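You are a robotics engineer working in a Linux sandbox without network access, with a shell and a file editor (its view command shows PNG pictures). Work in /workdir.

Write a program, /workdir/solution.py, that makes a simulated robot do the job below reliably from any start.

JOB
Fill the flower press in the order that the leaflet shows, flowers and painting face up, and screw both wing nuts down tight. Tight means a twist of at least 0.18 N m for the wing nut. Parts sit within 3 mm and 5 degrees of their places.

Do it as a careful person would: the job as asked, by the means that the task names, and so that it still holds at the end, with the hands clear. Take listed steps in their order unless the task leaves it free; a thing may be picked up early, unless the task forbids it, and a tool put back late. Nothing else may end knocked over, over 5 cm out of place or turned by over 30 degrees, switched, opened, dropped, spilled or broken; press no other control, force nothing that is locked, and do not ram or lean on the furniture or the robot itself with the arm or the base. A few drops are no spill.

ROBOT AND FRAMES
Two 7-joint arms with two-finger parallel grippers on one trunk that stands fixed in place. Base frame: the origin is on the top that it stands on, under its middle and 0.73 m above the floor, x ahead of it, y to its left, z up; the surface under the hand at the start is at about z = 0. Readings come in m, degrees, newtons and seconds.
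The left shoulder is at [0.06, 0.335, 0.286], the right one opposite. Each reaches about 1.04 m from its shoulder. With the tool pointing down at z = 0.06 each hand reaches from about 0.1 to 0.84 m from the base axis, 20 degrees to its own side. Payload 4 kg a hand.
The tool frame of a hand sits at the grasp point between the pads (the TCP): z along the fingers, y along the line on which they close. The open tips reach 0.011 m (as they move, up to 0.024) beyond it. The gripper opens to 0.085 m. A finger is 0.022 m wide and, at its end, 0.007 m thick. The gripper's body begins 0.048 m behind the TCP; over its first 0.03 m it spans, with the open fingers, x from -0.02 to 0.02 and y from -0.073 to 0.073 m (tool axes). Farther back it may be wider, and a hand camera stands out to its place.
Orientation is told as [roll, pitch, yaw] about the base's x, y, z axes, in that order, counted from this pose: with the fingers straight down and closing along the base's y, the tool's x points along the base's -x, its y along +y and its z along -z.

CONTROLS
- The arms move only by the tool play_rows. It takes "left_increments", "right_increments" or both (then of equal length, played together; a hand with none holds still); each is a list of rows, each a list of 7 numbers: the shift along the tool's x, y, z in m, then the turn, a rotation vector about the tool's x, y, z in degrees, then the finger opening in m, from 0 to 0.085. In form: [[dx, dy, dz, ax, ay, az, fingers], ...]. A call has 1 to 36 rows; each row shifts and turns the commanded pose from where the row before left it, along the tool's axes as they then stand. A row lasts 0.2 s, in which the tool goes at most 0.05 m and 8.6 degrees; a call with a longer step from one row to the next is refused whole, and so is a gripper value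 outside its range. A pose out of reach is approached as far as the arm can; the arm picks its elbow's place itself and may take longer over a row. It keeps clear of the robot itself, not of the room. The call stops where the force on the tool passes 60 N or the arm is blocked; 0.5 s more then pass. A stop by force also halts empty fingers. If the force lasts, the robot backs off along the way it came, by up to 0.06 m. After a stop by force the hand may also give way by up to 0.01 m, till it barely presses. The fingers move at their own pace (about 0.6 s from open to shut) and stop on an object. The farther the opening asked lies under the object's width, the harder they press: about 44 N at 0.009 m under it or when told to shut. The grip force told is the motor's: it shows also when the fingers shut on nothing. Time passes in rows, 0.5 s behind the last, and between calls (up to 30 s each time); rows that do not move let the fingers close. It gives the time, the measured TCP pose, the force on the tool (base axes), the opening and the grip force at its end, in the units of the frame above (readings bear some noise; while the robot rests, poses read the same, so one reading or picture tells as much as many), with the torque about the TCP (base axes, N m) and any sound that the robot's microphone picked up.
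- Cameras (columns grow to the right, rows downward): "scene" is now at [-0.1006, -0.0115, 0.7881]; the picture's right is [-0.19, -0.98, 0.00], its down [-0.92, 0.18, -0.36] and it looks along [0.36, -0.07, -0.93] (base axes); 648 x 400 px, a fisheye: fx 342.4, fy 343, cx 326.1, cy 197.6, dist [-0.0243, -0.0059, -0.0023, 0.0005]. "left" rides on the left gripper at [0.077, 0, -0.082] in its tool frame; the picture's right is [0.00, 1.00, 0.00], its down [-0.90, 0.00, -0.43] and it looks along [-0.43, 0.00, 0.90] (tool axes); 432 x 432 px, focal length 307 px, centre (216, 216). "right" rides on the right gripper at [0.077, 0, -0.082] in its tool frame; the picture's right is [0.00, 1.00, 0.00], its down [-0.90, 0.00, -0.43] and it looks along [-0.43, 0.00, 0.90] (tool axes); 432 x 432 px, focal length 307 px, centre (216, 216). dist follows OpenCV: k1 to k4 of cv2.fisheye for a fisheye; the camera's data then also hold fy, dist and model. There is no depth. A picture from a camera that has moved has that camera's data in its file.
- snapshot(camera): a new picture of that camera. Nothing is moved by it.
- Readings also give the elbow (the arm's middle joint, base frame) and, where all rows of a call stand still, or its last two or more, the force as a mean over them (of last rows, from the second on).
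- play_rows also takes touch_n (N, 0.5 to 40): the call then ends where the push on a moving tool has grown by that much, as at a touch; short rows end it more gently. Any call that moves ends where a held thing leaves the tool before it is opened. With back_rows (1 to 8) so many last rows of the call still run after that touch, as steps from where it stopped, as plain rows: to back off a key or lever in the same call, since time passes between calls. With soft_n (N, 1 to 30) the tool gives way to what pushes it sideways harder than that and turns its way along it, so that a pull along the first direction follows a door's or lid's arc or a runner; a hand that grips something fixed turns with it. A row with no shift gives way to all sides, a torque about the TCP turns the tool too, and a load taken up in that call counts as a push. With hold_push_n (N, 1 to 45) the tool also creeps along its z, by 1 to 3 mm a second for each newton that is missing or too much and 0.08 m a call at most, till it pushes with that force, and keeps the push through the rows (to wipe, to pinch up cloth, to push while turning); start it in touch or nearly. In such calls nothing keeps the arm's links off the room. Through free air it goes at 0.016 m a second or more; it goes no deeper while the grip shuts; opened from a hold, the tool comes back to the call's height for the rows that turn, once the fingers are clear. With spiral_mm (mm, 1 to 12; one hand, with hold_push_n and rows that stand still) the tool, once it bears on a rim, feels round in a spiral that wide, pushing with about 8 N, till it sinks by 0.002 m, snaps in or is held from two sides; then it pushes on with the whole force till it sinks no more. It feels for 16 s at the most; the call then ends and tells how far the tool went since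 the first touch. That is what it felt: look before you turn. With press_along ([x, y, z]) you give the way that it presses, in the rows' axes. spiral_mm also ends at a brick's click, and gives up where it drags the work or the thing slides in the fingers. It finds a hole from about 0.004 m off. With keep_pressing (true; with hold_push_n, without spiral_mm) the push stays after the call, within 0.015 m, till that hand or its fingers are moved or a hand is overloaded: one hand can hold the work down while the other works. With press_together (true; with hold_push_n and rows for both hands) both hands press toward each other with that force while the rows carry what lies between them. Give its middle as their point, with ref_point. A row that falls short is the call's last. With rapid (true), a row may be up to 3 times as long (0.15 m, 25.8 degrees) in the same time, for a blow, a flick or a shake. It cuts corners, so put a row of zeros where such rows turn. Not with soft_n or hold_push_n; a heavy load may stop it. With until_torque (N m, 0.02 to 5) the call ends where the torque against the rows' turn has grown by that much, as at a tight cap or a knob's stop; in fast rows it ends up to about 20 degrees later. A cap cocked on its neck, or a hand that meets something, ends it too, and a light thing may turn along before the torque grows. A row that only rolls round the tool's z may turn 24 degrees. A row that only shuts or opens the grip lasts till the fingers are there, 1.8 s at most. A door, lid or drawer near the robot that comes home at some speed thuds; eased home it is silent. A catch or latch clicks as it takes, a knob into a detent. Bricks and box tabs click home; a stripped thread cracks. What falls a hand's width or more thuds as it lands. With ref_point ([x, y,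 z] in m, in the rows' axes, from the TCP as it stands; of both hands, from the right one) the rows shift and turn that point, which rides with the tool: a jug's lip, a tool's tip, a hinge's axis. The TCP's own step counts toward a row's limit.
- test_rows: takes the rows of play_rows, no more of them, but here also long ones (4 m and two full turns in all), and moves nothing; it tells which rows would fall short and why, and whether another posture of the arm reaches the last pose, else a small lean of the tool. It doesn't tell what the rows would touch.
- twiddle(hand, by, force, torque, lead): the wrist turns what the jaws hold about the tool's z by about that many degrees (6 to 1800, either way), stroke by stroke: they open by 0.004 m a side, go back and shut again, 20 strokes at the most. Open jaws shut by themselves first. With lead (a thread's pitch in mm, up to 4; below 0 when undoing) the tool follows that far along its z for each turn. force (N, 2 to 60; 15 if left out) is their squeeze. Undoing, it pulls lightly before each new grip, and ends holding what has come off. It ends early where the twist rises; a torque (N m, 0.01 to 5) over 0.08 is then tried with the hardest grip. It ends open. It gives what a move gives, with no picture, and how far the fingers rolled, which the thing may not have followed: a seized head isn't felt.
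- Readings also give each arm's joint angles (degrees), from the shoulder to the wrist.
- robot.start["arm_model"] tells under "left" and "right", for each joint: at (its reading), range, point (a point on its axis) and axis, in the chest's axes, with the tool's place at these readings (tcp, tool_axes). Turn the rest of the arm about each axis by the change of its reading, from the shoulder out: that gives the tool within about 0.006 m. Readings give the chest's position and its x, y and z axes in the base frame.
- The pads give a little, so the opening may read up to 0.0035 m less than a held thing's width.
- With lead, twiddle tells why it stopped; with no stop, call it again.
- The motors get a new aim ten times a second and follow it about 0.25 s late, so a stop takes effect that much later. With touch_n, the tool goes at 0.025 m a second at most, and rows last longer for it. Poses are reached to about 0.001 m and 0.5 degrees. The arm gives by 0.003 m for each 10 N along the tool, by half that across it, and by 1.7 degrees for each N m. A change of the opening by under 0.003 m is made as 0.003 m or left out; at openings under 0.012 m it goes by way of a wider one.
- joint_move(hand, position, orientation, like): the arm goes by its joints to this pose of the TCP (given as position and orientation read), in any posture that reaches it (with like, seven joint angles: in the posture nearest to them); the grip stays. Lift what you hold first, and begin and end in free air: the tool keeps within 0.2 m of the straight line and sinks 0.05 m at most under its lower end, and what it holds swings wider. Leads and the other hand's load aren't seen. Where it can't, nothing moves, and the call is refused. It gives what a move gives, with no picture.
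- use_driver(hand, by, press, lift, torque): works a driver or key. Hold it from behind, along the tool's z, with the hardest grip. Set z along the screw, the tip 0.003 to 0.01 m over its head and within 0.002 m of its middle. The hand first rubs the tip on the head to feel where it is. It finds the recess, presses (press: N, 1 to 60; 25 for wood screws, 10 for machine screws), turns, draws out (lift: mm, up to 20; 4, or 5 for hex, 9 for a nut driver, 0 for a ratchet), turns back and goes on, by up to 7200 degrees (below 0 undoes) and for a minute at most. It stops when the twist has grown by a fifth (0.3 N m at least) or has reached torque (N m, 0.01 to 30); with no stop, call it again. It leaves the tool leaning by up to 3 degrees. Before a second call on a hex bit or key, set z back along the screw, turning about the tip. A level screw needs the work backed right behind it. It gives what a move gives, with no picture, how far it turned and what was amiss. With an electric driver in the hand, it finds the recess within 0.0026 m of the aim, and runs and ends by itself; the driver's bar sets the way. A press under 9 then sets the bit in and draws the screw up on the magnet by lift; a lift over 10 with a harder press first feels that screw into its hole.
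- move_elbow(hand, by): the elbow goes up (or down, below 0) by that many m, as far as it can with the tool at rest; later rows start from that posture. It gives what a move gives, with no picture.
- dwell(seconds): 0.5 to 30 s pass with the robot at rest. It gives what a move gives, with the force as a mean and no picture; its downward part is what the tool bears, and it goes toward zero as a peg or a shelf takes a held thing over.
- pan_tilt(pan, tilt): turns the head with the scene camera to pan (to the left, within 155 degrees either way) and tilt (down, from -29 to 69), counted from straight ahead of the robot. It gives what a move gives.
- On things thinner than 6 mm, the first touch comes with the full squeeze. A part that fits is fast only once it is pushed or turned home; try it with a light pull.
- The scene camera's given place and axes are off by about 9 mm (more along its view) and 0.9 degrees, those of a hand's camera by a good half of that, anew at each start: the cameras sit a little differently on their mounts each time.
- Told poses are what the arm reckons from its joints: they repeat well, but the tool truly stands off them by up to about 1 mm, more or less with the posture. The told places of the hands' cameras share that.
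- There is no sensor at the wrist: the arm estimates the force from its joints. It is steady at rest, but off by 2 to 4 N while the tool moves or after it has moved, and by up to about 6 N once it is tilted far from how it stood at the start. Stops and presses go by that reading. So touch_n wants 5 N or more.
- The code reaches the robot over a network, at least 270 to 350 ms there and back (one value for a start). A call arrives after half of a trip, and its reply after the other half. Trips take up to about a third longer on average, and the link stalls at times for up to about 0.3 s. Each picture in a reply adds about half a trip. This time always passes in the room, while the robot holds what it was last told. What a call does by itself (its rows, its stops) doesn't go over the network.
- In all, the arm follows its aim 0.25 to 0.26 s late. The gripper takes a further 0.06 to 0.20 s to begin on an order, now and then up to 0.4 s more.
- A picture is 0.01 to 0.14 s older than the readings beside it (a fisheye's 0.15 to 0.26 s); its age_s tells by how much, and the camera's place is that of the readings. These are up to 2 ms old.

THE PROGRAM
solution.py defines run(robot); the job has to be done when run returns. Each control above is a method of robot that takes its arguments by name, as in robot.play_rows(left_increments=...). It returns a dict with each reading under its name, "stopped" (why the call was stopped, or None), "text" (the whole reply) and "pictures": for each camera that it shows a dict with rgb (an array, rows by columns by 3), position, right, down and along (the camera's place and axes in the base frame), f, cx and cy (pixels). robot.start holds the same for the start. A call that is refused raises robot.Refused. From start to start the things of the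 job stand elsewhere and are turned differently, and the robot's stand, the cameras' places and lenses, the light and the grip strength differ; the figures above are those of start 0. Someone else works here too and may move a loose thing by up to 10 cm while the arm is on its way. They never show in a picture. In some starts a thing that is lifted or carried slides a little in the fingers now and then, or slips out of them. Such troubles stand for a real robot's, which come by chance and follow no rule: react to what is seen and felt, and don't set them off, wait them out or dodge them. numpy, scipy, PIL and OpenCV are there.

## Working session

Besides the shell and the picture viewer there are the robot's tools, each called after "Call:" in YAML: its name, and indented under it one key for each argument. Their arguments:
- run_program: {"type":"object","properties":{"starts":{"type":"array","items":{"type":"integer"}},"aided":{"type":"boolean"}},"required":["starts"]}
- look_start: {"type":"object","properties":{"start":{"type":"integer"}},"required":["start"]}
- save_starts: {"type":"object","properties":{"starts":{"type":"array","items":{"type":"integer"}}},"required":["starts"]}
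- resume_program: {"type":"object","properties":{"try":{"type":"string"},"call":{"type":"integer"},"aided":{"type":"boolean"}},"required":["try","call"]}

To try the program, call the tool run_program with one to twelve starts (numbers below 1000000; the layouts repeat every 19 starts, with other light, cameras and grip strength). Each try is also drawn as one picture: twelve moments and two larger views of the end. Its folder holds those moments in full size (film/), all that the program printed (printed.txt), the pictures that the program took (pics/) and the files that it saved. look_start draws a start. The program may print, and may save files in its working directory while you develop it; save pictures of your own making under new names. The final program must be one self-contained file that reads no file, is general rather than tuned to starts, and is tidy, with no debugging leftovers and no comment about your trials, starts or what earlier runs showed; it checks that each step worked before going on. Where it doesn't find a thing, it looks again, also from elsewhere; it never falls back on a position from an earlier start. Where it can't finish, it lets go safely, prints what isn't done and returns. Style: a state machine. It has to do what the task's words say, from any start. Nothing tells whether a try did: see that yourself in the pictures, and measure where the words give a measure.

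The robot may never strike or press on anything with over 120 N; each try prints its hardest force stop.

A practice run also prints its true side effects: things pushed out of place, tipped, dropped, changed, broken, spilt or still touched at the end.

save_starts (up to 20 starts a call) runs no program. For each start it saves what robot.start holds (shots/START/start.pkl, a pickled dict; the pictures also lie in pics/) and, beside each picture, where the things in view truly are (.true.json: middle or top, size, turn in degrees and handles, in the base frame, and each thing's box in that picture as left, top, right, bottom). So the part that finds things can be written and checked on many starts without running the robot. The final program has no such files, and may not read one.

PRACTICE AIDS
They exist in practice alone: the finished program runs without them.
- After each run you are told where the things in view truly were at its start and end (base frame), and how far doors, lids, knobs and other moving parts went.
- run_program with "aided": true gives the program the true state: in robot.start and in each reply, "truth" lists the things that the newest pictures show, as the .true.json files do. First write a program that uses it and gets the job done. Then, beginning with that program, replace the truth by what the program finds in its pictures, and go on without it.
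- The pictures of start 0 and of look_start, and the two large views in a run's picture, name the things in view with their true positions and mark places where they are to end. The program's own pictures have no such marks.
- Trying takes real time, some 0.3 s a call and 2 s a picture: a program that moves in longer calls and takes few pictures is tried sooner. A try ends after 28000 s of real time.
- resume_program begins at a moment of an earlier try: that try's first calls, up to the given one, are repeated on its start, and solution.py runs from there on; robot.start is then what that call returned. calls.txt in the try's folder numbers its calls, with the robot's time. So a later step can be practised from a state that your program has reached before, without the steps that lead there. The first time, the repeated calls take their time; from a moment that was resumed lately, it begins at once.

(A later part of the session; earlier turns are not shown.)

View /workdir/v/m.png

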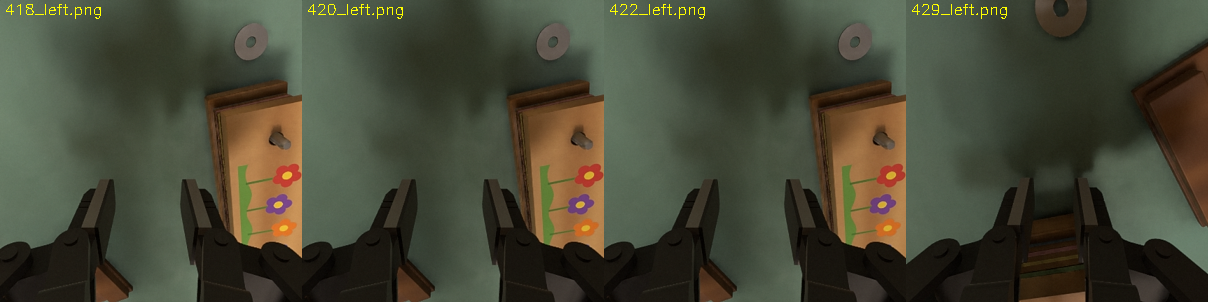

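```bash
cd /workdir && wc -l src/* && cat src/a_head.py src/b_vision.py
```

```text
  199 src/a_head.py
  303 src/b_vision.py
   65 src/c_calib.py
  257 src/c_find.py
   49 src/c_leaflet.py
  219 src/d_arm.py
  158 src/e_plan.py
  656 src/f_job.py
 1906 total
"""Fill the flower press in the leaflet's order and screw both wing nuts tight.

Parts are found by colour and size, then measured by fitting their outlines to the
hand cameras' pictures. Poses are 4x4 matrices in the base frame; lengths are in m.
A flat part's frame lies in the middle of its top face, x along it, z up.
"""
import copy
import itertools
from dataclasses import dataclass

import cv2
import numpy as np
from scipy.optimize import least_squares, linear_sum_assignment
from scipy.spatial.transform import Rotation


# ---------------------------------------------------------------- the kit

@dataclass(frozen=True)
class Kind:
    name: str
    size: tuple             # length, width, height of the face
    tint: tuple             # log(red/green), log(blue/green), each less the table's
    mark: tuple = ()        # x and y span of a patch that has more paint than its opposite
    rounding: float = 0.0   # of its edges; a rounded board is measured by its silhouette
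    feet: float = 0.0       # how far the silhouette ends above the table
    bore: float = 0.0042    # the radius of its holes


WOOD, STEEL = (0.50, -0.30), (0.27, 0.04)
BLOTTER = (0.150, 0.050, 0.003)
BLOOM = ((0.022, 0.040), (-0.012, 0.012))
DAISY = Kind("daisy blotter", BLOTTER, (0.04, 0.25), BLOOM)
FERN = Kind("fern blotter", BLOTTER, (0.50, 0.13), ((-0.032, -0.018), (0.008, 0.015)))
PANSY = Kind("pansy blotter", BLOTTER, (0.31, -0.38), BLOOM)
POPPY = Kind("poppy blotter", BLOTTER, (0.06, -0.18), BLOOM)
PAD = Kind("corrugated pad", (0.150, 0.050, 0.004), WOOD)
TOP = Kind("top board", (0.164, 0.056, 0.011), WOOD, ((-0.035, 0.035), (-0.0215, -0.0185)))
BASE = Kind("press base", (0.1644, 0.0565, 0.016), WOOD, rounding=0.001, feet=0.0035)
BLOCK = Kind("peg block", (0.1044, 0.0403, 0.011), WOOD, rounding=0.001)
WASHER = Kind("washer", (0.023, 0.023, 0.002), STEEL, bore=0.0035)
NUT = Kind("wing nut", (0.033, 0.0138, 0.008), STEEL, bore=0.00375)
BLOTTERS = (DAISY, FERN, PANSY, POPPY)
SHEETS = (*BLOTTERS, PAD)
RINGS = (WASHER, NUT)

REST_HEIGHT = 0.016         # the sheets lie this high on their drying rests
HOLE_X = 0.062
BOLT_RADIUS, BOLT_CHAMFER, BOLT_LENGTH = 0.003, 0.00085, 0.051
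THREAD_PITCH, NUT_ENTRY = 0.001, 0.0035      # a nut slips this far onto its bolt before the thread takes it
PEG_X, PEG_HEIGHT = 0.030, 0.021
BOLTS = (-HOLE_X, HOLE_X)
WING_CREST = ((0.008, 0.0055), (0.0095, 0.0085), (0.011, 0.0097), (0.0125, 0.01), (0.014, 0.0093))


# ---------------------------------------------------------------- poses

UP = np.array([0.0, 0.0, 1.0])


def pose(rotation=np.eye(3), position=(0, 0, 0)):
    matrix = np.eye(4)
    matrix[:3, :3], matrix[:3, 3] = rotation, position
    return matrix


def shift(x=0.0, y=0.0, z=0.0):
    return pose(position=(x, y, z))


def turn(yaw=0.0, pitch=0.0, roll=0.0):
    return pose(Rotation.from_euler("xyz", [roll, pitch, yaw], degrees=True).as_matrix())


def nudged(frame, step):
    """The frame after a small shift and rotation vector (radians) in its own axes."""
    return frame @ pose(cv2.Rodrigues(np.array(step[3:6], float))[0], step[:3])


def step_between(start, end):
    relative = inverse(start) @ end
    return np.r_[relative[:3, 3], Rotation.from_matrix(relative[:3, :3]).as_rotvec()]


def inverse(frame):
    return pose(frame[:3, :3].T, -frame[:3, :3].T @ frame[:3, 3])


def apply(frame, points):
    return np.asarray(points, float) @ frame[:3, :3].T + frame[:3, 3]


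def unit(vectors):
    return vectors / (np.linalg.norm(vectors, axis=-1, keepdims=True) + 1e-12)


def heading(frame):
    return np.degrees(np.arctan2(frame[1, 0], frame[0, 0]))


def slope(frame):
    return np.degrees(np.arccos(min(1.0, abs(frame[2, 2]))))


def levelled(frame):
    return shift(*frame[:3, 3]) @ turn(heading(frame))


def raised(frame, by):
    return shift(z=by) @ frame


def upright_at(place, frame):
    """The level frame that is turned like this one and stands at that x, y."""
    return shift(*place[:2], frame[2, 3]) @ turn(heading(frame))


def at_height(frame, height):
    return raised(frame, height - frame[2, 3])


def same_way(frame, other):
    """The frame, turned half round if its x then points more like the other's."""
    return frame if frame[:3, 0] @ other[:3, 0] > 0 else frame @ turn(180)


def apart(first, second):
    """Level distance between two frames."""
    return np.linalg.norm(first[:2, 3] - second[:2, 3])


def grid(xs, ys, z=0.0):
    x, y = np.meshgrid(xs, ys)
    return np.dstack([x, y, np.full_like(x, z, dtype=float)])


@dataclass
class Box:
    frame: np.ndarray
    low: tuple
    high: tuple

    def corners(self):
        return apply(self.frame, list(itertools.product(*zip(self.low, self.high))))

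    def covers(self, place):
        """Whether this x, y lies within the box, seen from above."""
        local = apply(inverse(self.frame), [*place[:2], self.frame[2, 3]])[:2]
        return bool(np.all((local > self.low[:2]) & (local < self.high[:2])))

    def distance(self, points):
        local = apply(inverse(self.frame), points)
        return np.linalg.norm(local - np.clip(local, self.low, self.high), axis=-1).min()

    def hides(self, points, eye):
        to_box = inverse(self.frame)
        start = apply(to_box, points)
        way = apply(to_box, eye) - start + 1e-12
        first, second = (self.low - start) / way, (self.high - start) / way
        enter, leave = np.minimum(first, second).max(-1), np.maximum(first, second).min(-1)
        return (enter < leave) & (leave > 0) & (enter < 1)


def slab(frame, size, margin=0.0):
    """The box that a flat part fills, with a margin round its sides."""
    x, y = size[0] / 2 + margin, size[1] / 2 + margin
    return Box(frame, (-x, -y, -size[2]), (x, y, 0.0))


# ---------------------------------------------------------------- the gripper

TOOL_DOWN = pose(np.diag([-1.0, 1.0, -1.0]))
CAMERA_IN_TOOL = pose(Rotation.from_euler("ZXY", [90, -25.48, 0], degrees=True).as_matrix(),
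                      (0.077, 0.0, -0.0815))
FINGER_HALF_WIDTH = 0.011
WIDE_OPEN = 0.085


def tip_reach(opening):
    """How far the fingertips stand beyond the TCP."""
    return np.interp(opening, [0.0, 0.015, 0.03, 0.04, 0.05, 0.06, 0.072, 0.085],
                     [0.0239, 0.0242, 0.0235, 0.0225, 0.0211, 0.0188, 0.0155, 0.0109])


def finger_boxes(tool, opening):
    """Generous boxes round the pads, the finger links and the gripper's body."""
    tip, inner = tip_reach(opening), opening / 2
    boxes = [Box(tool, (-0.022, -0.075, -0.09), (0.022, 0.075, -0.046))]
    for side in (tool, tool @ turn(180)):
        boxes += [Box(side, (-0.0125, inner - 0.0008, -0.05), (0.0125, inner + 0.010, tip + 0.001)),
                  Box(side, (-0.015, inner, -0.05), (0.015, inner + 0.019, tip - 0.014)),
                  Box(side, (-0.021, inner - 0.003, -0.06), (0.021, inner + 0.04, tip - 0.038))]
    return boxes


def hand_boxes(tool, opening):
    """The fingers, the gripper's body, the camera and the wrist."""
    return finger_boxes(tool, opening) + [Box(tool, (0.0, -0.025, -0.115), (0.1, 0.025, -0.068)),
                                          Box(tool, (-0.045, -0.045, -0.3), (0.045, 0.045, -0.085))]

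# ---------------------------------------------------------------- pictures

def log_colour(rgb):
    logs = np.log(np.maximum(rgb, 0) + 4.0)
    green = logs[..., 1]
    return np.stack([logs[..., 0] - green, logs[..., 2] - green, green], -1)


class View:
    """A picture, the camera that took it and what is known to stand in its way."""

    def __init__(self, picture, mount=np.zeros(7), opening=None, table=None):
        self.image = np.asarray(picture["rgb"], np.float32)
        axes = np.stack([picture["right"], picture["down"], picture["along"]], 1)
        self.told = pose(Rotation.from_matrix(axes).as_matrix(), picture["position"])
        self.told_focal = np.array([picture["f"], picture.get("fy", picture["f"])])
        self.centre = np.array([picture["cx"], picture["cy"]])
        self.fisheye = picture.get("dist")
        self.remount(mount)
        self.tool = self.told @ inverse(CAMERA_IN_TOOL)
        self.blinds = [] if opening is None else finger_boxes(self.tool, opening)
        self.table = self.table_colour() if table is None else table

    def remount(self, mount):
        """Corrects the told camera: shift, rotation vector and change of focal length."""
        self.camera = nudged(self.told, mount)
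        self.eye = self.camera[:3, 3]
        self.focal = self.told_focal * (1 + mount[6])

    def moved_to(self, tool, opening):
        """What a hand's camera would have in view from there."""
        view = copy.copy(self)
        view.camera = tool @ inverse(self.tool) @ self.camera
        view.eye, view.tool, view.blinds = view.camera[:3, 3], tool, finger_boxes(tool, opening)
        return view

    def table_colour(self):
        colours = log_colour(self.image[::3, ::3]).reshape(-1, 3)
        green = (colours[:, 0] < -0.06) & (colours[:, 1] < 0.05) & (colours[:, 2] > 4.0)
        return np.median(colours[green] if green.any() else colours, 0)

    def project(self, points):
        local = (points - self.eye) @ self.camera[:3, :3]
        across, depth = local[..., :2], np.maximum(local[..., 2:], 1e-4)
        if self.fisheye is None:
            return self.centre + self.focal * across / depth
        angle = np.arctan2(np.linalg.norm(across, axis=-1, keepdims=True), depth)
        angle = angle * (1 + sum(k * angle ** (2 * i + 2) for i, k in enumerate(self.fisheye)))
        return self.centre + self.focal * angle * unit(across)

    def sample(self, pixels):
        flat = np.clip(pixels, -9, 9999).astype(np.float32).reshape(pixels.shape[0], -1, 2)
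        colours = cv2.remap(self.image, flat, None, cv2.INTER_CUBIC, borderMode=cv2.BORDER_REPLICATE)
        return colours.reshape(*pixels.shape[:-1], 3)

    def colours(self, points):
        """Tint and log brightness at these points, against the table's."""
        return log_colour(self.sample(self.project(points))) - self.table

    def sees(self, points, blinds=(), border=3):
        pixels = self.project(points)
        limit = np.array(self.image.shape[1::-1]) - 1 - border
        seen = ((pixels > border) & (pixels < limit)).all(-1)
        for box in (*self.blinds, *blinds):
            seen[seen] = ~box.hides(points[seen], self.eye)
        return seen


def likeness(colours, tint, spread=0.11):
    """1 where the colours have this tint, falling to 0 away from it."""
    off = (colours[..., :2] - tint) / [spread, 1.3 * spread]
    return 1 / (1 + (off ** 2).sum(-1) ** 3)


# ---------------------------------------------------------------- outlines

FACE_EDGE, WOOD_EDGE, METAL_EDGE, RIM_EDGE = range(4)


@dataclass
class Outline:
    """Points on a part's edges, in its frame. The points of one edge share a label."""
    point: np.ndarray
    tangent: np.ndarray
    outward: np.ndarray
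    style: np.ndarray
    label: np.ndarray

    @staticmethod
    def of(point, tangent, outward, style, label):
        spread = lambda value: np.broadcast_to(np.asarray(value, float), point.shape)
        return Outline(point, spread(tangent), spread(outward),
                       np.full(len(point), style), np.full(len(point), label, "U8"))

    @staticmethod
    def join(outlines):
        return Outline(*map(np.concatenate, zip(*(vars(each).values() for each in outlines))))

    def only(self, chosen):
        return Outline(*(values[chosen] for values in vars(self).values()))


def sign_of(number):
    return "-" if number < 0 else "+"


def line_edge(start, end, spacing, outward, style, label, eye=None, radius=0.0):
    """A straight edge; with a radius, the silhouette of a rod round it."""
    start, end = np.asarray(start, float), np.asarray(end, float)
    points = np.linspace(start, end, max(2, int(np.linalg.norm(end - start) / spacing) + 1))
    if radius:
        normal = unit(np.cross(end - start, eye - start))
        outward = normal * np.sign(normal @ outward)
        points = points + radius * outward
    return Outline.of(points, unit(end - start), outward, style, label)


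def circle_edge(centre, radius, style, label, hole=False, angles=np.arange(0, 360, 15)):
    angles = np.radians(angles)
    radial = np.stack([np.cos(angles), np.sin(angles), 0 * angles], 1)
    return Outline.of(centre + radius * radial, np.cross(UP, radial), -radial if hole else radial,
                      style, label)


def slab_outline(kind, eye):
    """The rim of a sheet's face, or the silhouette of a board."""
    half, rounding = np.array([*kind.size[:2], 0]) / 2, kind.rounding
    edges = []
    for axis, sign in itertools.product((0, 1), (-1, 1)):
        outward, along = sign * np.eye(3)[axis], np.eye(3)[1 - axis]
        middle = outward * (half[axis] - rounding) - UP * rounding
        if kind.rounding and eye @ outward > half[axis]:
            middle[2] = rounding + kind.feet - kind.size[2]
        reach = along * (half[1 - axis] - 0.004)
        edges.append(line_edge(middle - reach, middle + reach, 0.003, outward,
                               WOOD_EDGE if kind.rounding else FACE_EDGE,
                               ("end", "side")[axis] + sign_of(sign), eye, rounding))
    return edges


def bolt_outline(x, bottom, eye):
    """The silhouette of the bolt at x on the base, from the height bottom up."""
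    label, shoulder = "bolt" + sign_of(x), BOLT_LENGTH - BOLT_CHAMFER
    away = np.array([x - eye[0], -eye[1], 0.0])
    edges = [line_edge((x, 0, bottom), (x, 0, shoulder - 0.0005), 0.0015, side * np.cross(UP, away),
                       METAL_EDGE, label, eye, BOLT_RADIUS) for side in (-1, 1)]
    angles = np.arange(-75, 76, 15)
    steep = np.linalg.norm(away) * np.cos(np.radians(angles)) < eye[2] - BOLT_LENGTH
    angles = angles + np.degrees(np.arctan2(away[1], away[0]))
    return edges + [
        circle_edge((x, 0, shoulder), BOLT_RADIUS, METAL_EDGE, label, angles=angles[steep]),
        circle_edge((x, 0, BOLT_LENGTH), BOLT_RADIUS - BOLT_CHAMFER, METAL_EDGE, label,
                    angles=angles[~steep])]


def bolt_boxes(base):
    reach = BOLT_RADIUS + 0.0008
    return [Box(base, (x - reach, -reach, 0), (x + reach, reach, BOLT_LENGTH + 0.0008))
            for x in BOLTS]


def press_model(stack=0.0, bare=BOLTS):
    """The base's silhouette and its bare bolts, under a stack of this height."""
    blinds = bolt_boxes(np.eye(4)) + [slab(shift(x, 0, BOLT_LENGTH + 0.01), (0.034, 0.034, 0.022))
                                      for x in BOLTS if x not in bare]
    if stack:
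        blinds.append(slab(shift(z=stack), (*PAD.size[:2], stack), 0.0015))
    if stack > 0.035:
        blinds.append(slab(shift(z=stack), TOP.size, 0.0015))

    def model(eye):
        outline = Outline.join(slab_outline(BASE, eye))
        outline = outline.only(~np.any([box.hides(outline.point, eye) for box in blinds], 0))
        return Outline.join([outline] + [edge for x in bare for edge in bolt_outline(x, stack + 0.004, eye)])
    return model


def board_outline(eye):
    """The rim of the top board on the press, but for an end that has only wood behind it."""
    return Outline.join([edge for edge in slab_outline(TOP, eye) if eye[0] * edge.outward[0, 0] < TOP.size[0] / 2])


def part_model(kind):
    """Gives the edges of a part that an eye (in the part's frame) can see."""
    def block(eye):
        outline = Outline.join(slab_outline(kind, eye))
        pegs = [Box(shift(x), low, high) for x in (-PEG_X, PEG_X)
                for low, high in (((-0.011, -0.011, 0.008), (0.011, 0.011, 0.014)),
                                  ((-0.017, -0.004, 0.014), (0.017, 0.004, 0.028)))]
        return outline.only(~np.any([box.hides(outline.point, eye) for box in pegs], 0))

    def ring(eye):
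        angles = np.arange(0, 360, 10)
        outline = Outline.join([circle_edge((0, 0, 0), kind.size[1] / 2, FACE_EDGE, "rim", angles=angles),
                                circle_edge((0, 0, 0), kind.bore, FACE_EDGE, "bore", hole=True)])
        wings = [Box(side, low, high) for side in (turn(0), turn(180)) if kind is NUT
                 for low, high in (((0.0055, -0.002, -0.001), (0.0165, 0.002, 0.004)),
                                   ((0.008, -0.002, 0.004), (0.0165, 0.002, 0.01)))]
        return outline.only(~np.any([box.hides(outline.point, eye) for box in wings], 0)) if wings else outline

    def layer(eye):
        return Outline.join(slab_outline(kind, eye) + [
            circle_edge((x, 0, 0), kind.bore, FACE_EDGE, "hole" + sign_of(x), hole=True) for x in BOLTS])

    return {BASE: press_model(), BLOCK: block, WASHER: ring, NUT: ring}.get(kind, layer)


# ---------------------------------------------------------------- fitting outlines

@dataclass
class Match:
    """Where the points of an outline were found in a view."""
    view: View
    outline: Outline
    pixel: np.ndarray
    normal: np.ndarray
    found: np.ndarray

    def misses(self, frame):
        """Pixels between each projected point and the edge found for it."""
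        projected = self.view.project(apply(frame, self.outline.point))
        return ((projected - self.pixel) * self.normal).sum(1)


def match_edges(view, model, frame, reach, blinds=()):
    """Searches across each visible edge point, reach pixels to either side."""
    outline = model(apply(inverse(frame), view.eye))
    outline = outline.only(view.sees(apply(frame, outline.point), blinds, border=4))
    if not len(outline.point):
        return None
    pixel = view.project(apply(frame, outline.point))
    along = unit(view.project(apply(frame, outline.point + 1e-4 * outline.tangent)) - pixel)
    normal = along[:, ::-1] * [1, -1]
    outward = view.project(apply(frame, outline.point + 1e-4 * outline.outward)) - pixel
    normal *= np.sign((outward * normal).sum(1, keepdims=True))

    offsets = np.arange(-reach - 1, reach + 1.01, 0.5)
    profile = view.sample(pixel[:, None, None] + offsets[:, None, None] * normal[:, None, None]
                          + np.array([[-0.8], [0.0], [0.8]]) * along[:, None, None]).mean(2)
    change = np.linalg.norm(profile[:, 2:] - profile[:, :-2], axis=2)
    redness = 250 * (profile[..., 0] - profile[..., 1]) / (profile[..., 0] + profile[..., 1] + 30)
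    wooden = outline.style == WOOD_EDGE
    change[wooden] = (redness[:, :-2] - redness[:, 2:])[wooden]

    middle = change[:, 1:-1]
    peaks = ((middle >= change[:, :-2]) & (middle > change[:, 2:])
             & (middle > np.maximum(4.0, 0.4 * middle.max(1, keepdims=True))))
    best = (peaks * middle * np.exp(-0.5 * (offsets[2:-2] / reach) ** 2)).argmax(1)
    if reach < 4:
        # Of edges close together, a face ends at the innermost and metal at the outermost.
        best = np.where(outline.style == FACE_EDGE, peaks.argmax(1), best)
        best = np.where(outline.style == METAL_EDGE,
                        peaks.shape[1] - 1 - peaks[:, ::-1].argmax(1), best)
    before, at, after = (change[np.arange(len(best)), best + i] for i in range(3))
    offset = offsets[best + 2] + np.clip(
        0.25 * (before - after) / np.minimum(before - 2 * at + after, -1e-6), -0.5, 0.5)
    return Match(view, outline, pixel + offset[:, None] * normal, normal, peaks.any(1))


@dataclass
class Fit:
    frame: np.ndarray
    matches: list

    def hits(self, match):
        return match.found & (abs(match.misses(self.frame)) < 0.9)

    def support(self, label=""):
        """How many points of these edges are in view, and the share of them that was found."""
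        hits = [hit for match in self.matches
                for hit in self.hits(match)[np.char.startswith(match.outline.label, label)]]
        return len(hits), (np.mean(hits) if hits else 0.0)

    def shows(self, label, points=8, share=0.5):
        count, found = self.support(label)
        return count >= points and found >= share


def play(across, height, tilt, yaw):
    """How far a pose may be off its guess: m across and in height, degrees of tilt and yaw."""
    return np.r_[across, across, height, np.radians([tilt, tilt, yaw])]


def fit_outline(views, model, guess, slack, reaches=(9, 6, 3.5, 2.5, 2), blinds=(), start=None):
    """The pose near guess at which the model's edges lie on those of the pictures."""
    frame, matches = guess if start is None else start, []
    for reach in reaches:
        matches = [match for view in views
                   if (match := match_edges(view, model, frame, reach, blinds))]
        if not matches:
            break
        found = np.concatenate([match.found for match in matches])
        misses = lambda at: np.concatenate([match.misses(at) for match in matches])[found]
        slopes = np.stack([misses(nudged(frame, 1e-5 * axis)) - misses(frame)
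                           for axis in np.eye(6)], 1) / 1e-5
        scale = 0.25 * reach
        for _ in range(4):
            miss = misses(frame)
            weighted = slopes.T / (1 + (miss / scale) ** 2) / (2 * scale) ** 2
            pull = weighted @ miss + step_between(guess, frame) / slack ** 2
            frame = nudged(frame, -np.linalg.solve(weighted @ slopes + np.diag(slack ** -2.0), pull))
    return Fit(frame, matches)
```

```bash
cd /workdir && cat src/d_arm.py src/e_plan.py
```

```text
# ---------------------------------------------------------------- the arms

SHOULDER = np.array([0.06, 0.335, 0.286])
UPPER_ARM, WRIST_TO_TCP = 0.42, 0.3095
NEAREST, FARTHEST = 0.257, 0.712    # of the wrist from the shoulder
LEAST_TWIST, MOST_TWIST = -32, 380
CAMERA_CORNERS = ((0.085, -0.03, -0.09), (0.085, 0.03, -0.09))
USUAL_POSTURE = np.array([-45, 15, 0, 98, 0, 67, 140])
MOST_ROWS = 36
TOUCH = 6.0                         # N


class Trouble(Exception):
    """A step didn't work out; the state machine decides how to go on."""


class Lost(Trouble):
    """The part in work is neither in the fingers nor, it seems, in its place."""


class PressMoved(Trouble):
    def __init__(self):
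        super().__init__("the press isn't where it was")


def nearest_turn(angle, other):
    """The angle, give or take full turns, that is nearest to the other."""
    return other + (angle - other + 180) % 360 - 180


def column_room(points):
    """How near these points come to the column under either shoulder."""
    points = np.atleast_2d(points)
    return np.hypot(points[:, 0] - SHOULDER[0], np.abs(points[:, 1]) - SHOULDER[1]).min()


def tool_at(x, y, z, yaw, pitch=0.0, roll=0.0):
    return shift(x, y, z) @ turn(yaw, pitch, roll) @ TOOL_DOWN


class Arm:
    """One arm with its gripper and camera. It keeps track of the commanded pose, aim."""

    def __init__(self, robot, name):
        self.robot, self.name, self.side = robot, name, 1 if name == "left" else -1
        self.shoulder = SHOULDER * [1, self.side, 1]
        self.reply = robot.start
        self.aim = self.measured()
        self.opening = WIDE_OPEN
        self.holding = False
        self.mount = np.zeros(7)
        self.table = None
        self.view = None
        self.parked = False
        self.parking = self.twisted(0.33, 0.62 * self.side, 0.26, 40)

    def reading(self, name):
        return self.reply[f"{self.name}_{name}"]

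    def measured(self):
        return tool_at(*self.reading("position"), *self.reading("orientation")[::-1])

    def look(self):
        """Takes a picture at rest. Its camera data tell the tool's pose best, so aim follows them."""
        picture = self.robot.snapshot(camera=self.name)["pictures"][self.name]
        self.view = View(picture, self.mount, self.reading("grip_width"), self.table)
        self.aim = self.view.tool
        return self.view

    # -- reach

    def wrist(self, tool):
        return tool[:3, 3] - WRIST_TO_TCP * tool[:3, 2] - self.shoulder

    def bearing(self, tool):
        x, y, _ = self.wrist(tool)
        return np.degrees(np.arctan2(y, x))

    def twist(self, tool):
        """The tool's yaw against the arm's bearing, within the span of the last joint."""
        return (self.side * (heading(tool @ TOOL_DOWN) - self.bearing(tool)) + 48) % 360 - 48

    def twisted(self, x, y, z, twist, pitch=0.0):
        """The tool pose at this place that has about this twist."""
        bearing = self.bearing(tool_at(x, y, z, 0))
        return tool_at(x, y, z, bearing + self.side * twist, pitch)

    def strain(self, tool, twist=None):
        """0 for an easy pose, more towards the joints' limits or a shoulder's column, infinite beyond."""
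        stretch = np.linalg.norm(self.wrist(tool))
        twist, most_twist = (self.twist(tool), 296) if twist is None else (twist, MOST_TWIST)
        room = column_room(apply(tool, CAMERA_CORNERS))
        if not (NEAREST < stretch < FARTHEST and LEAST_TWIST < twist < most_twist and room > 0.065
                and np.linalg.norm(self.wrist(tool) - UPPER_ARM * UP) > 0.35):
            return np.inf
        return (max(0, NEAREST + 0.025 - stretch, stretch - FARTHEST + 0.06) / 0.025
                + max(0, 10 - twist, twist - most_twist + 21) / 25 + max(0, 0.08 - room) / 0.015)

    def coordinates(self, tool, twist):
        roll, pitch, _ = Rotation.from_matrix((tool @ TOOL_DOWN)[:3, :3]).as_euler("xyz", degrees=True)
        return np.r_[tool[:3, 3], self.bearing(tool) + self.side * twist, pitch, roll]

    def clear_of_shoulder(self, tool):
        """The pose, pushed outwards till the elbow needn't fold too far or tip over the shoulder."""
        wrist = self.wrist(tool)
        room = max(0, (NEAREST - 0.002) ** 2 - wrist[2] ** 2, 0.365 ** 2 - (wrist[2] - UPPER_ARM) ** 2)
        return shift(*unit(wrist[:2]) * max(0, np.sqrt(room) - np.linalg.norm(wrist[:2]))) @ tool

    def path(self, goals, pace, start=None):
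        """Tool poses through the goals, one for each row, pace m apart at most."""
        poses = [self.aim if start is None else start]
        twist = self.twist(poses[0])
        if start is None:
            twist = nearest_turn(twist, 180 - self.reading("joint angles")[6])
        for goal in goals:
            first, near = self.coordinates(poses[-1], twist), nearest_turn(self.twist(goal), twist)
            twist = near if abs(near - twist) < 50 and LEAST_TWIST - 8 < near < MOST_TWIST else self.twist(goal)
            last = self.coordinates(goal, twist)
            change = last - first
            count = int(max(np.linalg.norm(change[:3]) / pace, np.abs(change[3:]).sum() / 8.2)) + 1
            way = [self.clear_of_shoulder(tool_at(*(first + change * i / count))) for i in range(1, count)]
            for tool in (*way, goal):
                before, step = poses[-1], step_between(poses[-1], tool)
                parts = int(np.linalg.norm(step[:3]) / (1.3 * pace)) + 1
                poses += [nudged(before, step * i / parts) for i in range(1, parts)] + [tool]
        return poses

    def rows(self, poses):
        steps = [step_between(start, end) for start, end in zip(poses, poses[1:])]
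        return [[*step[:3].tolist(), *np.degrees(step[3:]).tolist(), self.opening] for step in steps]

    def reaches(self, goals):
        """Asks the robot whether the arm gets through these poses from where it is."""
        poses = self.path(goals, 0.03)
        poses = poses[:-1:len(poses) // (MOST_ROWS - 1) + 1] + poses[-1:]
        reply = self.robot.test_rows(**{f"{self.name}_increments": self.rows(poses)})
        return "fall short" not in reply["text"]

    # -- moving

    def play(self, poses, **options):
        """Plays the rows through these poses. Gives why the arm stopped early, or None."""
        self.parked = False
        for first in range(0, len(poses) - 1, MOST_ROWS):
            part = poses[first:first + MOST_ROWS + 1]
            self.reply = self.robot.play_rows(**{f"{self.name}_increments": self.rows(part)}, **options)
            self.aim, stopped = part[-1], self.reply["stopped"]
            if stopped or not self.is_at(self.aim):
                self.aim = self.measured()
            if self.holding and not self.grips():
                self.holding = False
                raise Lost("the part has slipped out of the fingers")
            if stopped:
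                return stopped
        return None

    def is_at(self, tool):
        off = step_between(tool, self.measured())
        return np.linalg.norm(off[:3]) < 0.0025 and np.linalg.norm(off[3:]) < np.radians(1.3)

    def go(self, *goals, pace=0.035):
        """Moves through free air and comes to rest at the last goal."""
        for ahead in (goals, goals[-1:]):
            stopped = self.play(self.path(ahead, pace) + [goals[-1]] * 2)
            if stopped:
                raise Trouble(stopped)
            if self.is_at(goals[-1]):
                return
        raise Trouble(f"the {self.name} arm doesn't reach its goal")

    def travel(self, goal, height):
        """Rises to this height, crosses over and sinks to the goal."""
        way = [at_height(self.aim, height)] if self.aim[2, 3] < height - 0.005 else []
        if goal[2, 3] < height - 0.005:
            way.append(at_height(goal, height))
        self.go(*way, goal)

    def hop(self, goal):
        """Makes a correction too small for the arm to follow, by way of a little lift."""
        self.play([self.aim, raised(goal, 0.005), raised(goal, 0.005), goal, goal, goal])

    def feel(self, goal, pace=0.005):
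        """Moves slowly towards the goal; tells whether something was touched on the way."""
        return self.play(self.path([goal], pace) + [goal], touch_n=TOUCH) is not None

    def roll(self, angle, push):
        """Turns clockwise while it pushes down with this force; gives the torque against the turn."""
        count = int(np.ceil(abs(angle) / 20))
        rows = [[0, 0, 0, 0, 0, angle / count, self.opening] for _ in range(count)]
        rows += [[0, 0, 0, 0, 0, 0, self.opening]] * (2 if count else 4)
        self.reply = self.robot.play_rows(**{f"{self.name}_increments": rows}, hold_push_n=push)
        self.aim = self.measured()
        if self.reply["stopped"]:
            raise Trouble(self.reply["stopped"])
        return self.reading("moment")[2]

    def set_fingers(self, opening):
        self.holding = self.holding and opening <= self.opening
        self.opening = float(np.clip(opening, 0, WIDE_OPEN))
        self.play([self.aim] * 3)

    def grips(self):
        return (self.reading("finger_force") > 4
                and self.reading("grip_width") > self.opening + 0.0007)

    def park(self):
        """Takes the hand out of the way and the arm back to its usual posture."""
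        if self.parked:
            return
        self.play(self.path([at_height(self.aim, max(self.aim[2, 3], 0.15)), self.parking], 0.035))
        if (apart(self.aim, self.parking) > 0.02
                or np.abs(self.reading("joint angles") - USUAL_POSTURE).max() > 60):
            self.reply = self.robot.joint_move(hand=self.name, position=self.parking[:3, 3].tolist(),
                                               orientation=[0, 0, heading(self.parking @ TOOL_DOWN)],
                                               like=USUAL_POSTURE.tolist())
            self.aim = self.measured()
        self.parked = True



# ---------------------------------------------------------------- planning

CARRY_HEIGHT = 0.105        # of a carried part's underside
WING_OPENING, OVER_WINGS = 0.034, 0.013
TURNING_ROOM = 0.155        # that a hand needs between a nut and a shoulder's column
STOP_HEIGHT = 0.038         # of the fingertips that keep the press from turning
PITCHES = (-24, -16, -8, 0, 8, 16, 22, 28)
LEANS = ((-20, 0), (-32, 0), (-20, -25), (-20, 25), (0, -35), (0, 35), (35, 0), (50, 0))    # pitch, roll
HAND_SWEEP = ((0.026, 0.0), (0.034, 0.02), (0.04, 0.04), (0.056, 0.06), (0.07, 0.078), (0.103, 0.092),
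              (0.103, 0.12), (0.103, 0.15), (0.065, 0.19), (0.065, 0.24), (0.065, 0.3))     # radius, height


@dataclass
class Grip:
    arm: Arm
    hold: np.ndarray        # the tool's pose in the part's frame
    target: np.ndarray      # the part's place, in the frame of the press
    cost: float

    @property
    def bolt(self):
        return self.target[0, 3]


@dataclass
class Turning:
    arm: Arm
    end: float              # the tool's yaw at the end of each stroke
    span: float             # how far it can roll back from there
    stroke: float = 0.0     # how far the wings stood from there when they were taken
    way_out: list = None    # the other hand's way back from its stand as a stop; empty if it found none
    tight: bool = False


def over_nut(nut, yaw, clearance):
    """The upright tool pose with the shut fingertips this far above a nut's hub."""
    return tool_at(*nut[:2, 3], nut[2, 3] + clearance + tip_reach(0), yaw)


def sweeps(arm, nut, obstacles):
    """The ways for this arm to turn a nut, each with its cost and tool poses from a stroke's middle to both ends."""
    bearing = arm.bearing(over_nut(nut, 0, 0))
    for span, middle in itertools.product((195, 165, 135), range(75, 315, 10)):
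        backs = span * np.array([0.5, 0.25, 0, 0.25, 0.5, 0.75, 1])
        end = bearing + arm.side * middle - span / 2
        tools = [over_nut(nut, end + back, 0.002) for back in backs]
        cost = max(arm.strain(tool, middle + arm.side * (back - span / 2)) + crowding(tool, WING_OPENING, obstacles)
                   for tool, back in zip(tools, backs))
        if np.isfinite(cost):
            yield cost + abs(middle - 150) / 100 + (195 - span) / 15, Turning(arm, end, span), tools


def swept_by_hand(nut):
    """Points round the room that a hand takes up while it turns this nut."""
    return np.vstack([circle_edge(nut[:3, 3] + height * UP, radius, FACE_EDGE, "").point
                      for radius, height in HAND_SWEEP])


def stop_poses(arm, board, bolt, obstacles):
    """Leaning poses at which the shut fingers stand where the press would swing, with their costs."""
    far_end = board @ turn(0 if bolt > 0 else 180) @ shift(-0.07)
    press = apply(far_end, [[x, TOP.size[1] / 2, z] for x in np.arange(-0.012, 0.1, 0.004) for z in (0, -0.011)])
    for yaw, lean in itertools.product(range(0, 360, 20), LEANS):
        tools = (tool_at(*apply(far_end, [0, aside, 0])[:2], STOP_HEIGHT, yaw, *lean) @ shift(z=-tip_reach(0))
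                 for aside in np.arange(0.036, 0.056, 0.002))
        tool = next((tool for tool in tools if min(box.distance(press) for box in finger_boxes(tool, 0))), None)
        if tool is not None and np.isfinite(arm.strain(tool)):
            room = clearance(tool, 0, obstacles)
            if room > 0.008 and hand_boxes(tool, 0)[-2].corners()[:, 2].min() > STOP_HEIGHT:
                yield arm.strain(tool) + 0.02 / room + 2 * tool[:2, 2] @ [0, arm.side], tool


def holds_on(kind, part):
    """Tool poses, in the part's frame, for taking the part across its width, with what each costs."""
    width, thickness = kind.size[1:]
    fallen = has_fallen(kind, part)
    room = 0.0 if fallen else -0.003 if kind is TOP else 0.0065      # for the fingertips, under the part
    pitches = (0,) if fallen and kind is WASHER else PITCHES[3:] if kind in RINGS else PITCHES
    best_pitch = 0 if fallen else 14 if kind is WASHER else 6
    for along, yaw, pitch in itertools.product((0, -0.025, 0.025) if fallen and kind not in RINGS else (0,),
                                               range(0, 360, 30 if kind is WASHER else 180), pitches):
        corner = FINGER_HALF_WIDTH * np.sin(np.radians(abs(pitch)))
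        depth = min({WASHER: 0.0038, NUT: 0.0055}.get(kind, thickness + 0.0025), thickness + room - corner)
        yield (abs(pitch - best_pitch) / (30 if pitch > 0 and not fallen else 18) + 20 * abs(along),
               tool_at(along, 0, -depth, yaw, pitch) @ shift(z=-tip_reach(width)))


def tips_below(kind, hold):
    """How far the fingertips stand out below a part that is held like this."""
    corners = [[x, side * kind.size[1] / 2, tip_reach(kind.size[1])]
               for x in (-FINGER_HALF_WIDTH, FINGER_HALF_WIDTH) for side in (-1, 1)]
    return max(0.0, -kind.size[2] - apply(hold, corners)[:, 2].min())


def side_looks(grip, kind, placed, press, model):
    """Tool poses, one to either side of the press, at which the camera sees past the held part."""
    arm, looks = grip.arm, []
    along = levelled(placed @ grip.hold @ TOOL_DOWN)[:3, :3]

    def merit(part):
        view = arm.view.moved_to(part @ grip.hold, kind.size[1])
        outline = model(apply(inverse(press), view.eye))
        seen = view.sees(apply(press, outline.point), [slab(part, kind.size, 0.003)], border=12)
        bolts = [seen[outline.label == label].mean() for label in ("bolt+", "bolt-") if label in outline.label]
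        return min(bolts) + seen.mean() - 0.15 * arm.strain(view.tool) - 6 * part[2, 3]

    for side in (1, -1):
        parts = [at_height(shift(*along @ [back, side * aside, 0]) @ placed, height + kind.size[2])
                 for back in np.arange(-0.03, 0.08, 0.015) for aside in (0.07, 0.085, 0.1)
                 for height in (CARRY_HEIGHT, CARRY_HEIGHT + 0.025)]
        parts = [part for part in parts if np.isfinite(arm.strain(part @ grip.hold))]
        best = [part @ grip.hold for part in sorted(parts, key=merit, reverse=True)[:12:3]]
        looks += itertools.islice((tool for tool in best if arm.reaches([tool])), 1)
    return sorted(looks, key=lambda look: apart(look, arm.aim))


def camera_over(tool, place):
    """The tool pose, shifted level till its camera stands over this x, y."""
    return shift(*(place[:2] - (tool @ CAMERA_IN_TOOL)[:2, 3])) @ tool


def bolt_looks(arm, tool, tip):
    """Pairs of poses, turned like the tool, that show a bolt's tip from opposite sides; the best first."""
    def cost(look):
        view = arm.view.moved_to(look, arm.opening)
        ring = Box(look, (-0.018, -0.012, 0.0), (0.018, 0.012, 0.03))
        return arm.strain(look) if view.sees(tip[None], [ring], border=25)[0] else np.inf

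    pairs = []
    for yaw, away in itertools.product(range(0, 180, 30), (0.055, 0.04)):
        aside = levelled(tool)[:3, :3] @ apply(turn(yaw), [0, away, 0])
        pair = [arm.clear_of_shoulder(camera_over(tool, tip + side * aside)) for side in (1, -1)]
        askew = np.linalg.norm(np.mean([(look @ CAMERA_IN_TOOL)[:2, 3] for look in pair], 0) - tip[:2])
        pairs.append((sum(map(cost, pair)) / 4 + 60 * askew - 20 * apart(*pair) + min(yaw, 180 - yaw) / 300, pair))
    return [sorted(pair, key=lambda look: apart(look, arm.aim))
            for cost, pair in sorted(pairs, key=lambda pair: pair[0]) if np.isfinite(cost)]


def clearance(tool, opening, obstacles):
    return min(box.distance(obstacles) for box in hand_boxes(tool, opening))


def crowding(tool, opening, obstacles):
    """0 where the hand keeps well clear of these points, more the nearer it comes."""
    return 3 * max(0.0, 1 - clearance(tool, opening, obstacles) / 0.015)


def vantages(arm, place, distance):
    """Tool poses from which the camera looks down on this place, with what each costs."""
    for twist, pitch in itertools.product(range(0, 281, 20), (0, 12, 24)):
        tool = arm.twisted(*place[:2], 0, twist, pitch)
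        camera = tool @ CAMERA_IN_TOOL
        eye = place - distance * camera[:3, :3] @ unit(np.array([0, -0.15, 1]))
        tool = shift(*(eye - camera[:3, 3])) @ tool
        turning = abs(arm.twist(tool) - arm.twist(arm.aim))
        yield arm.strain(tool) + turning / 300 + (24 - pitch) / 100, tool
```

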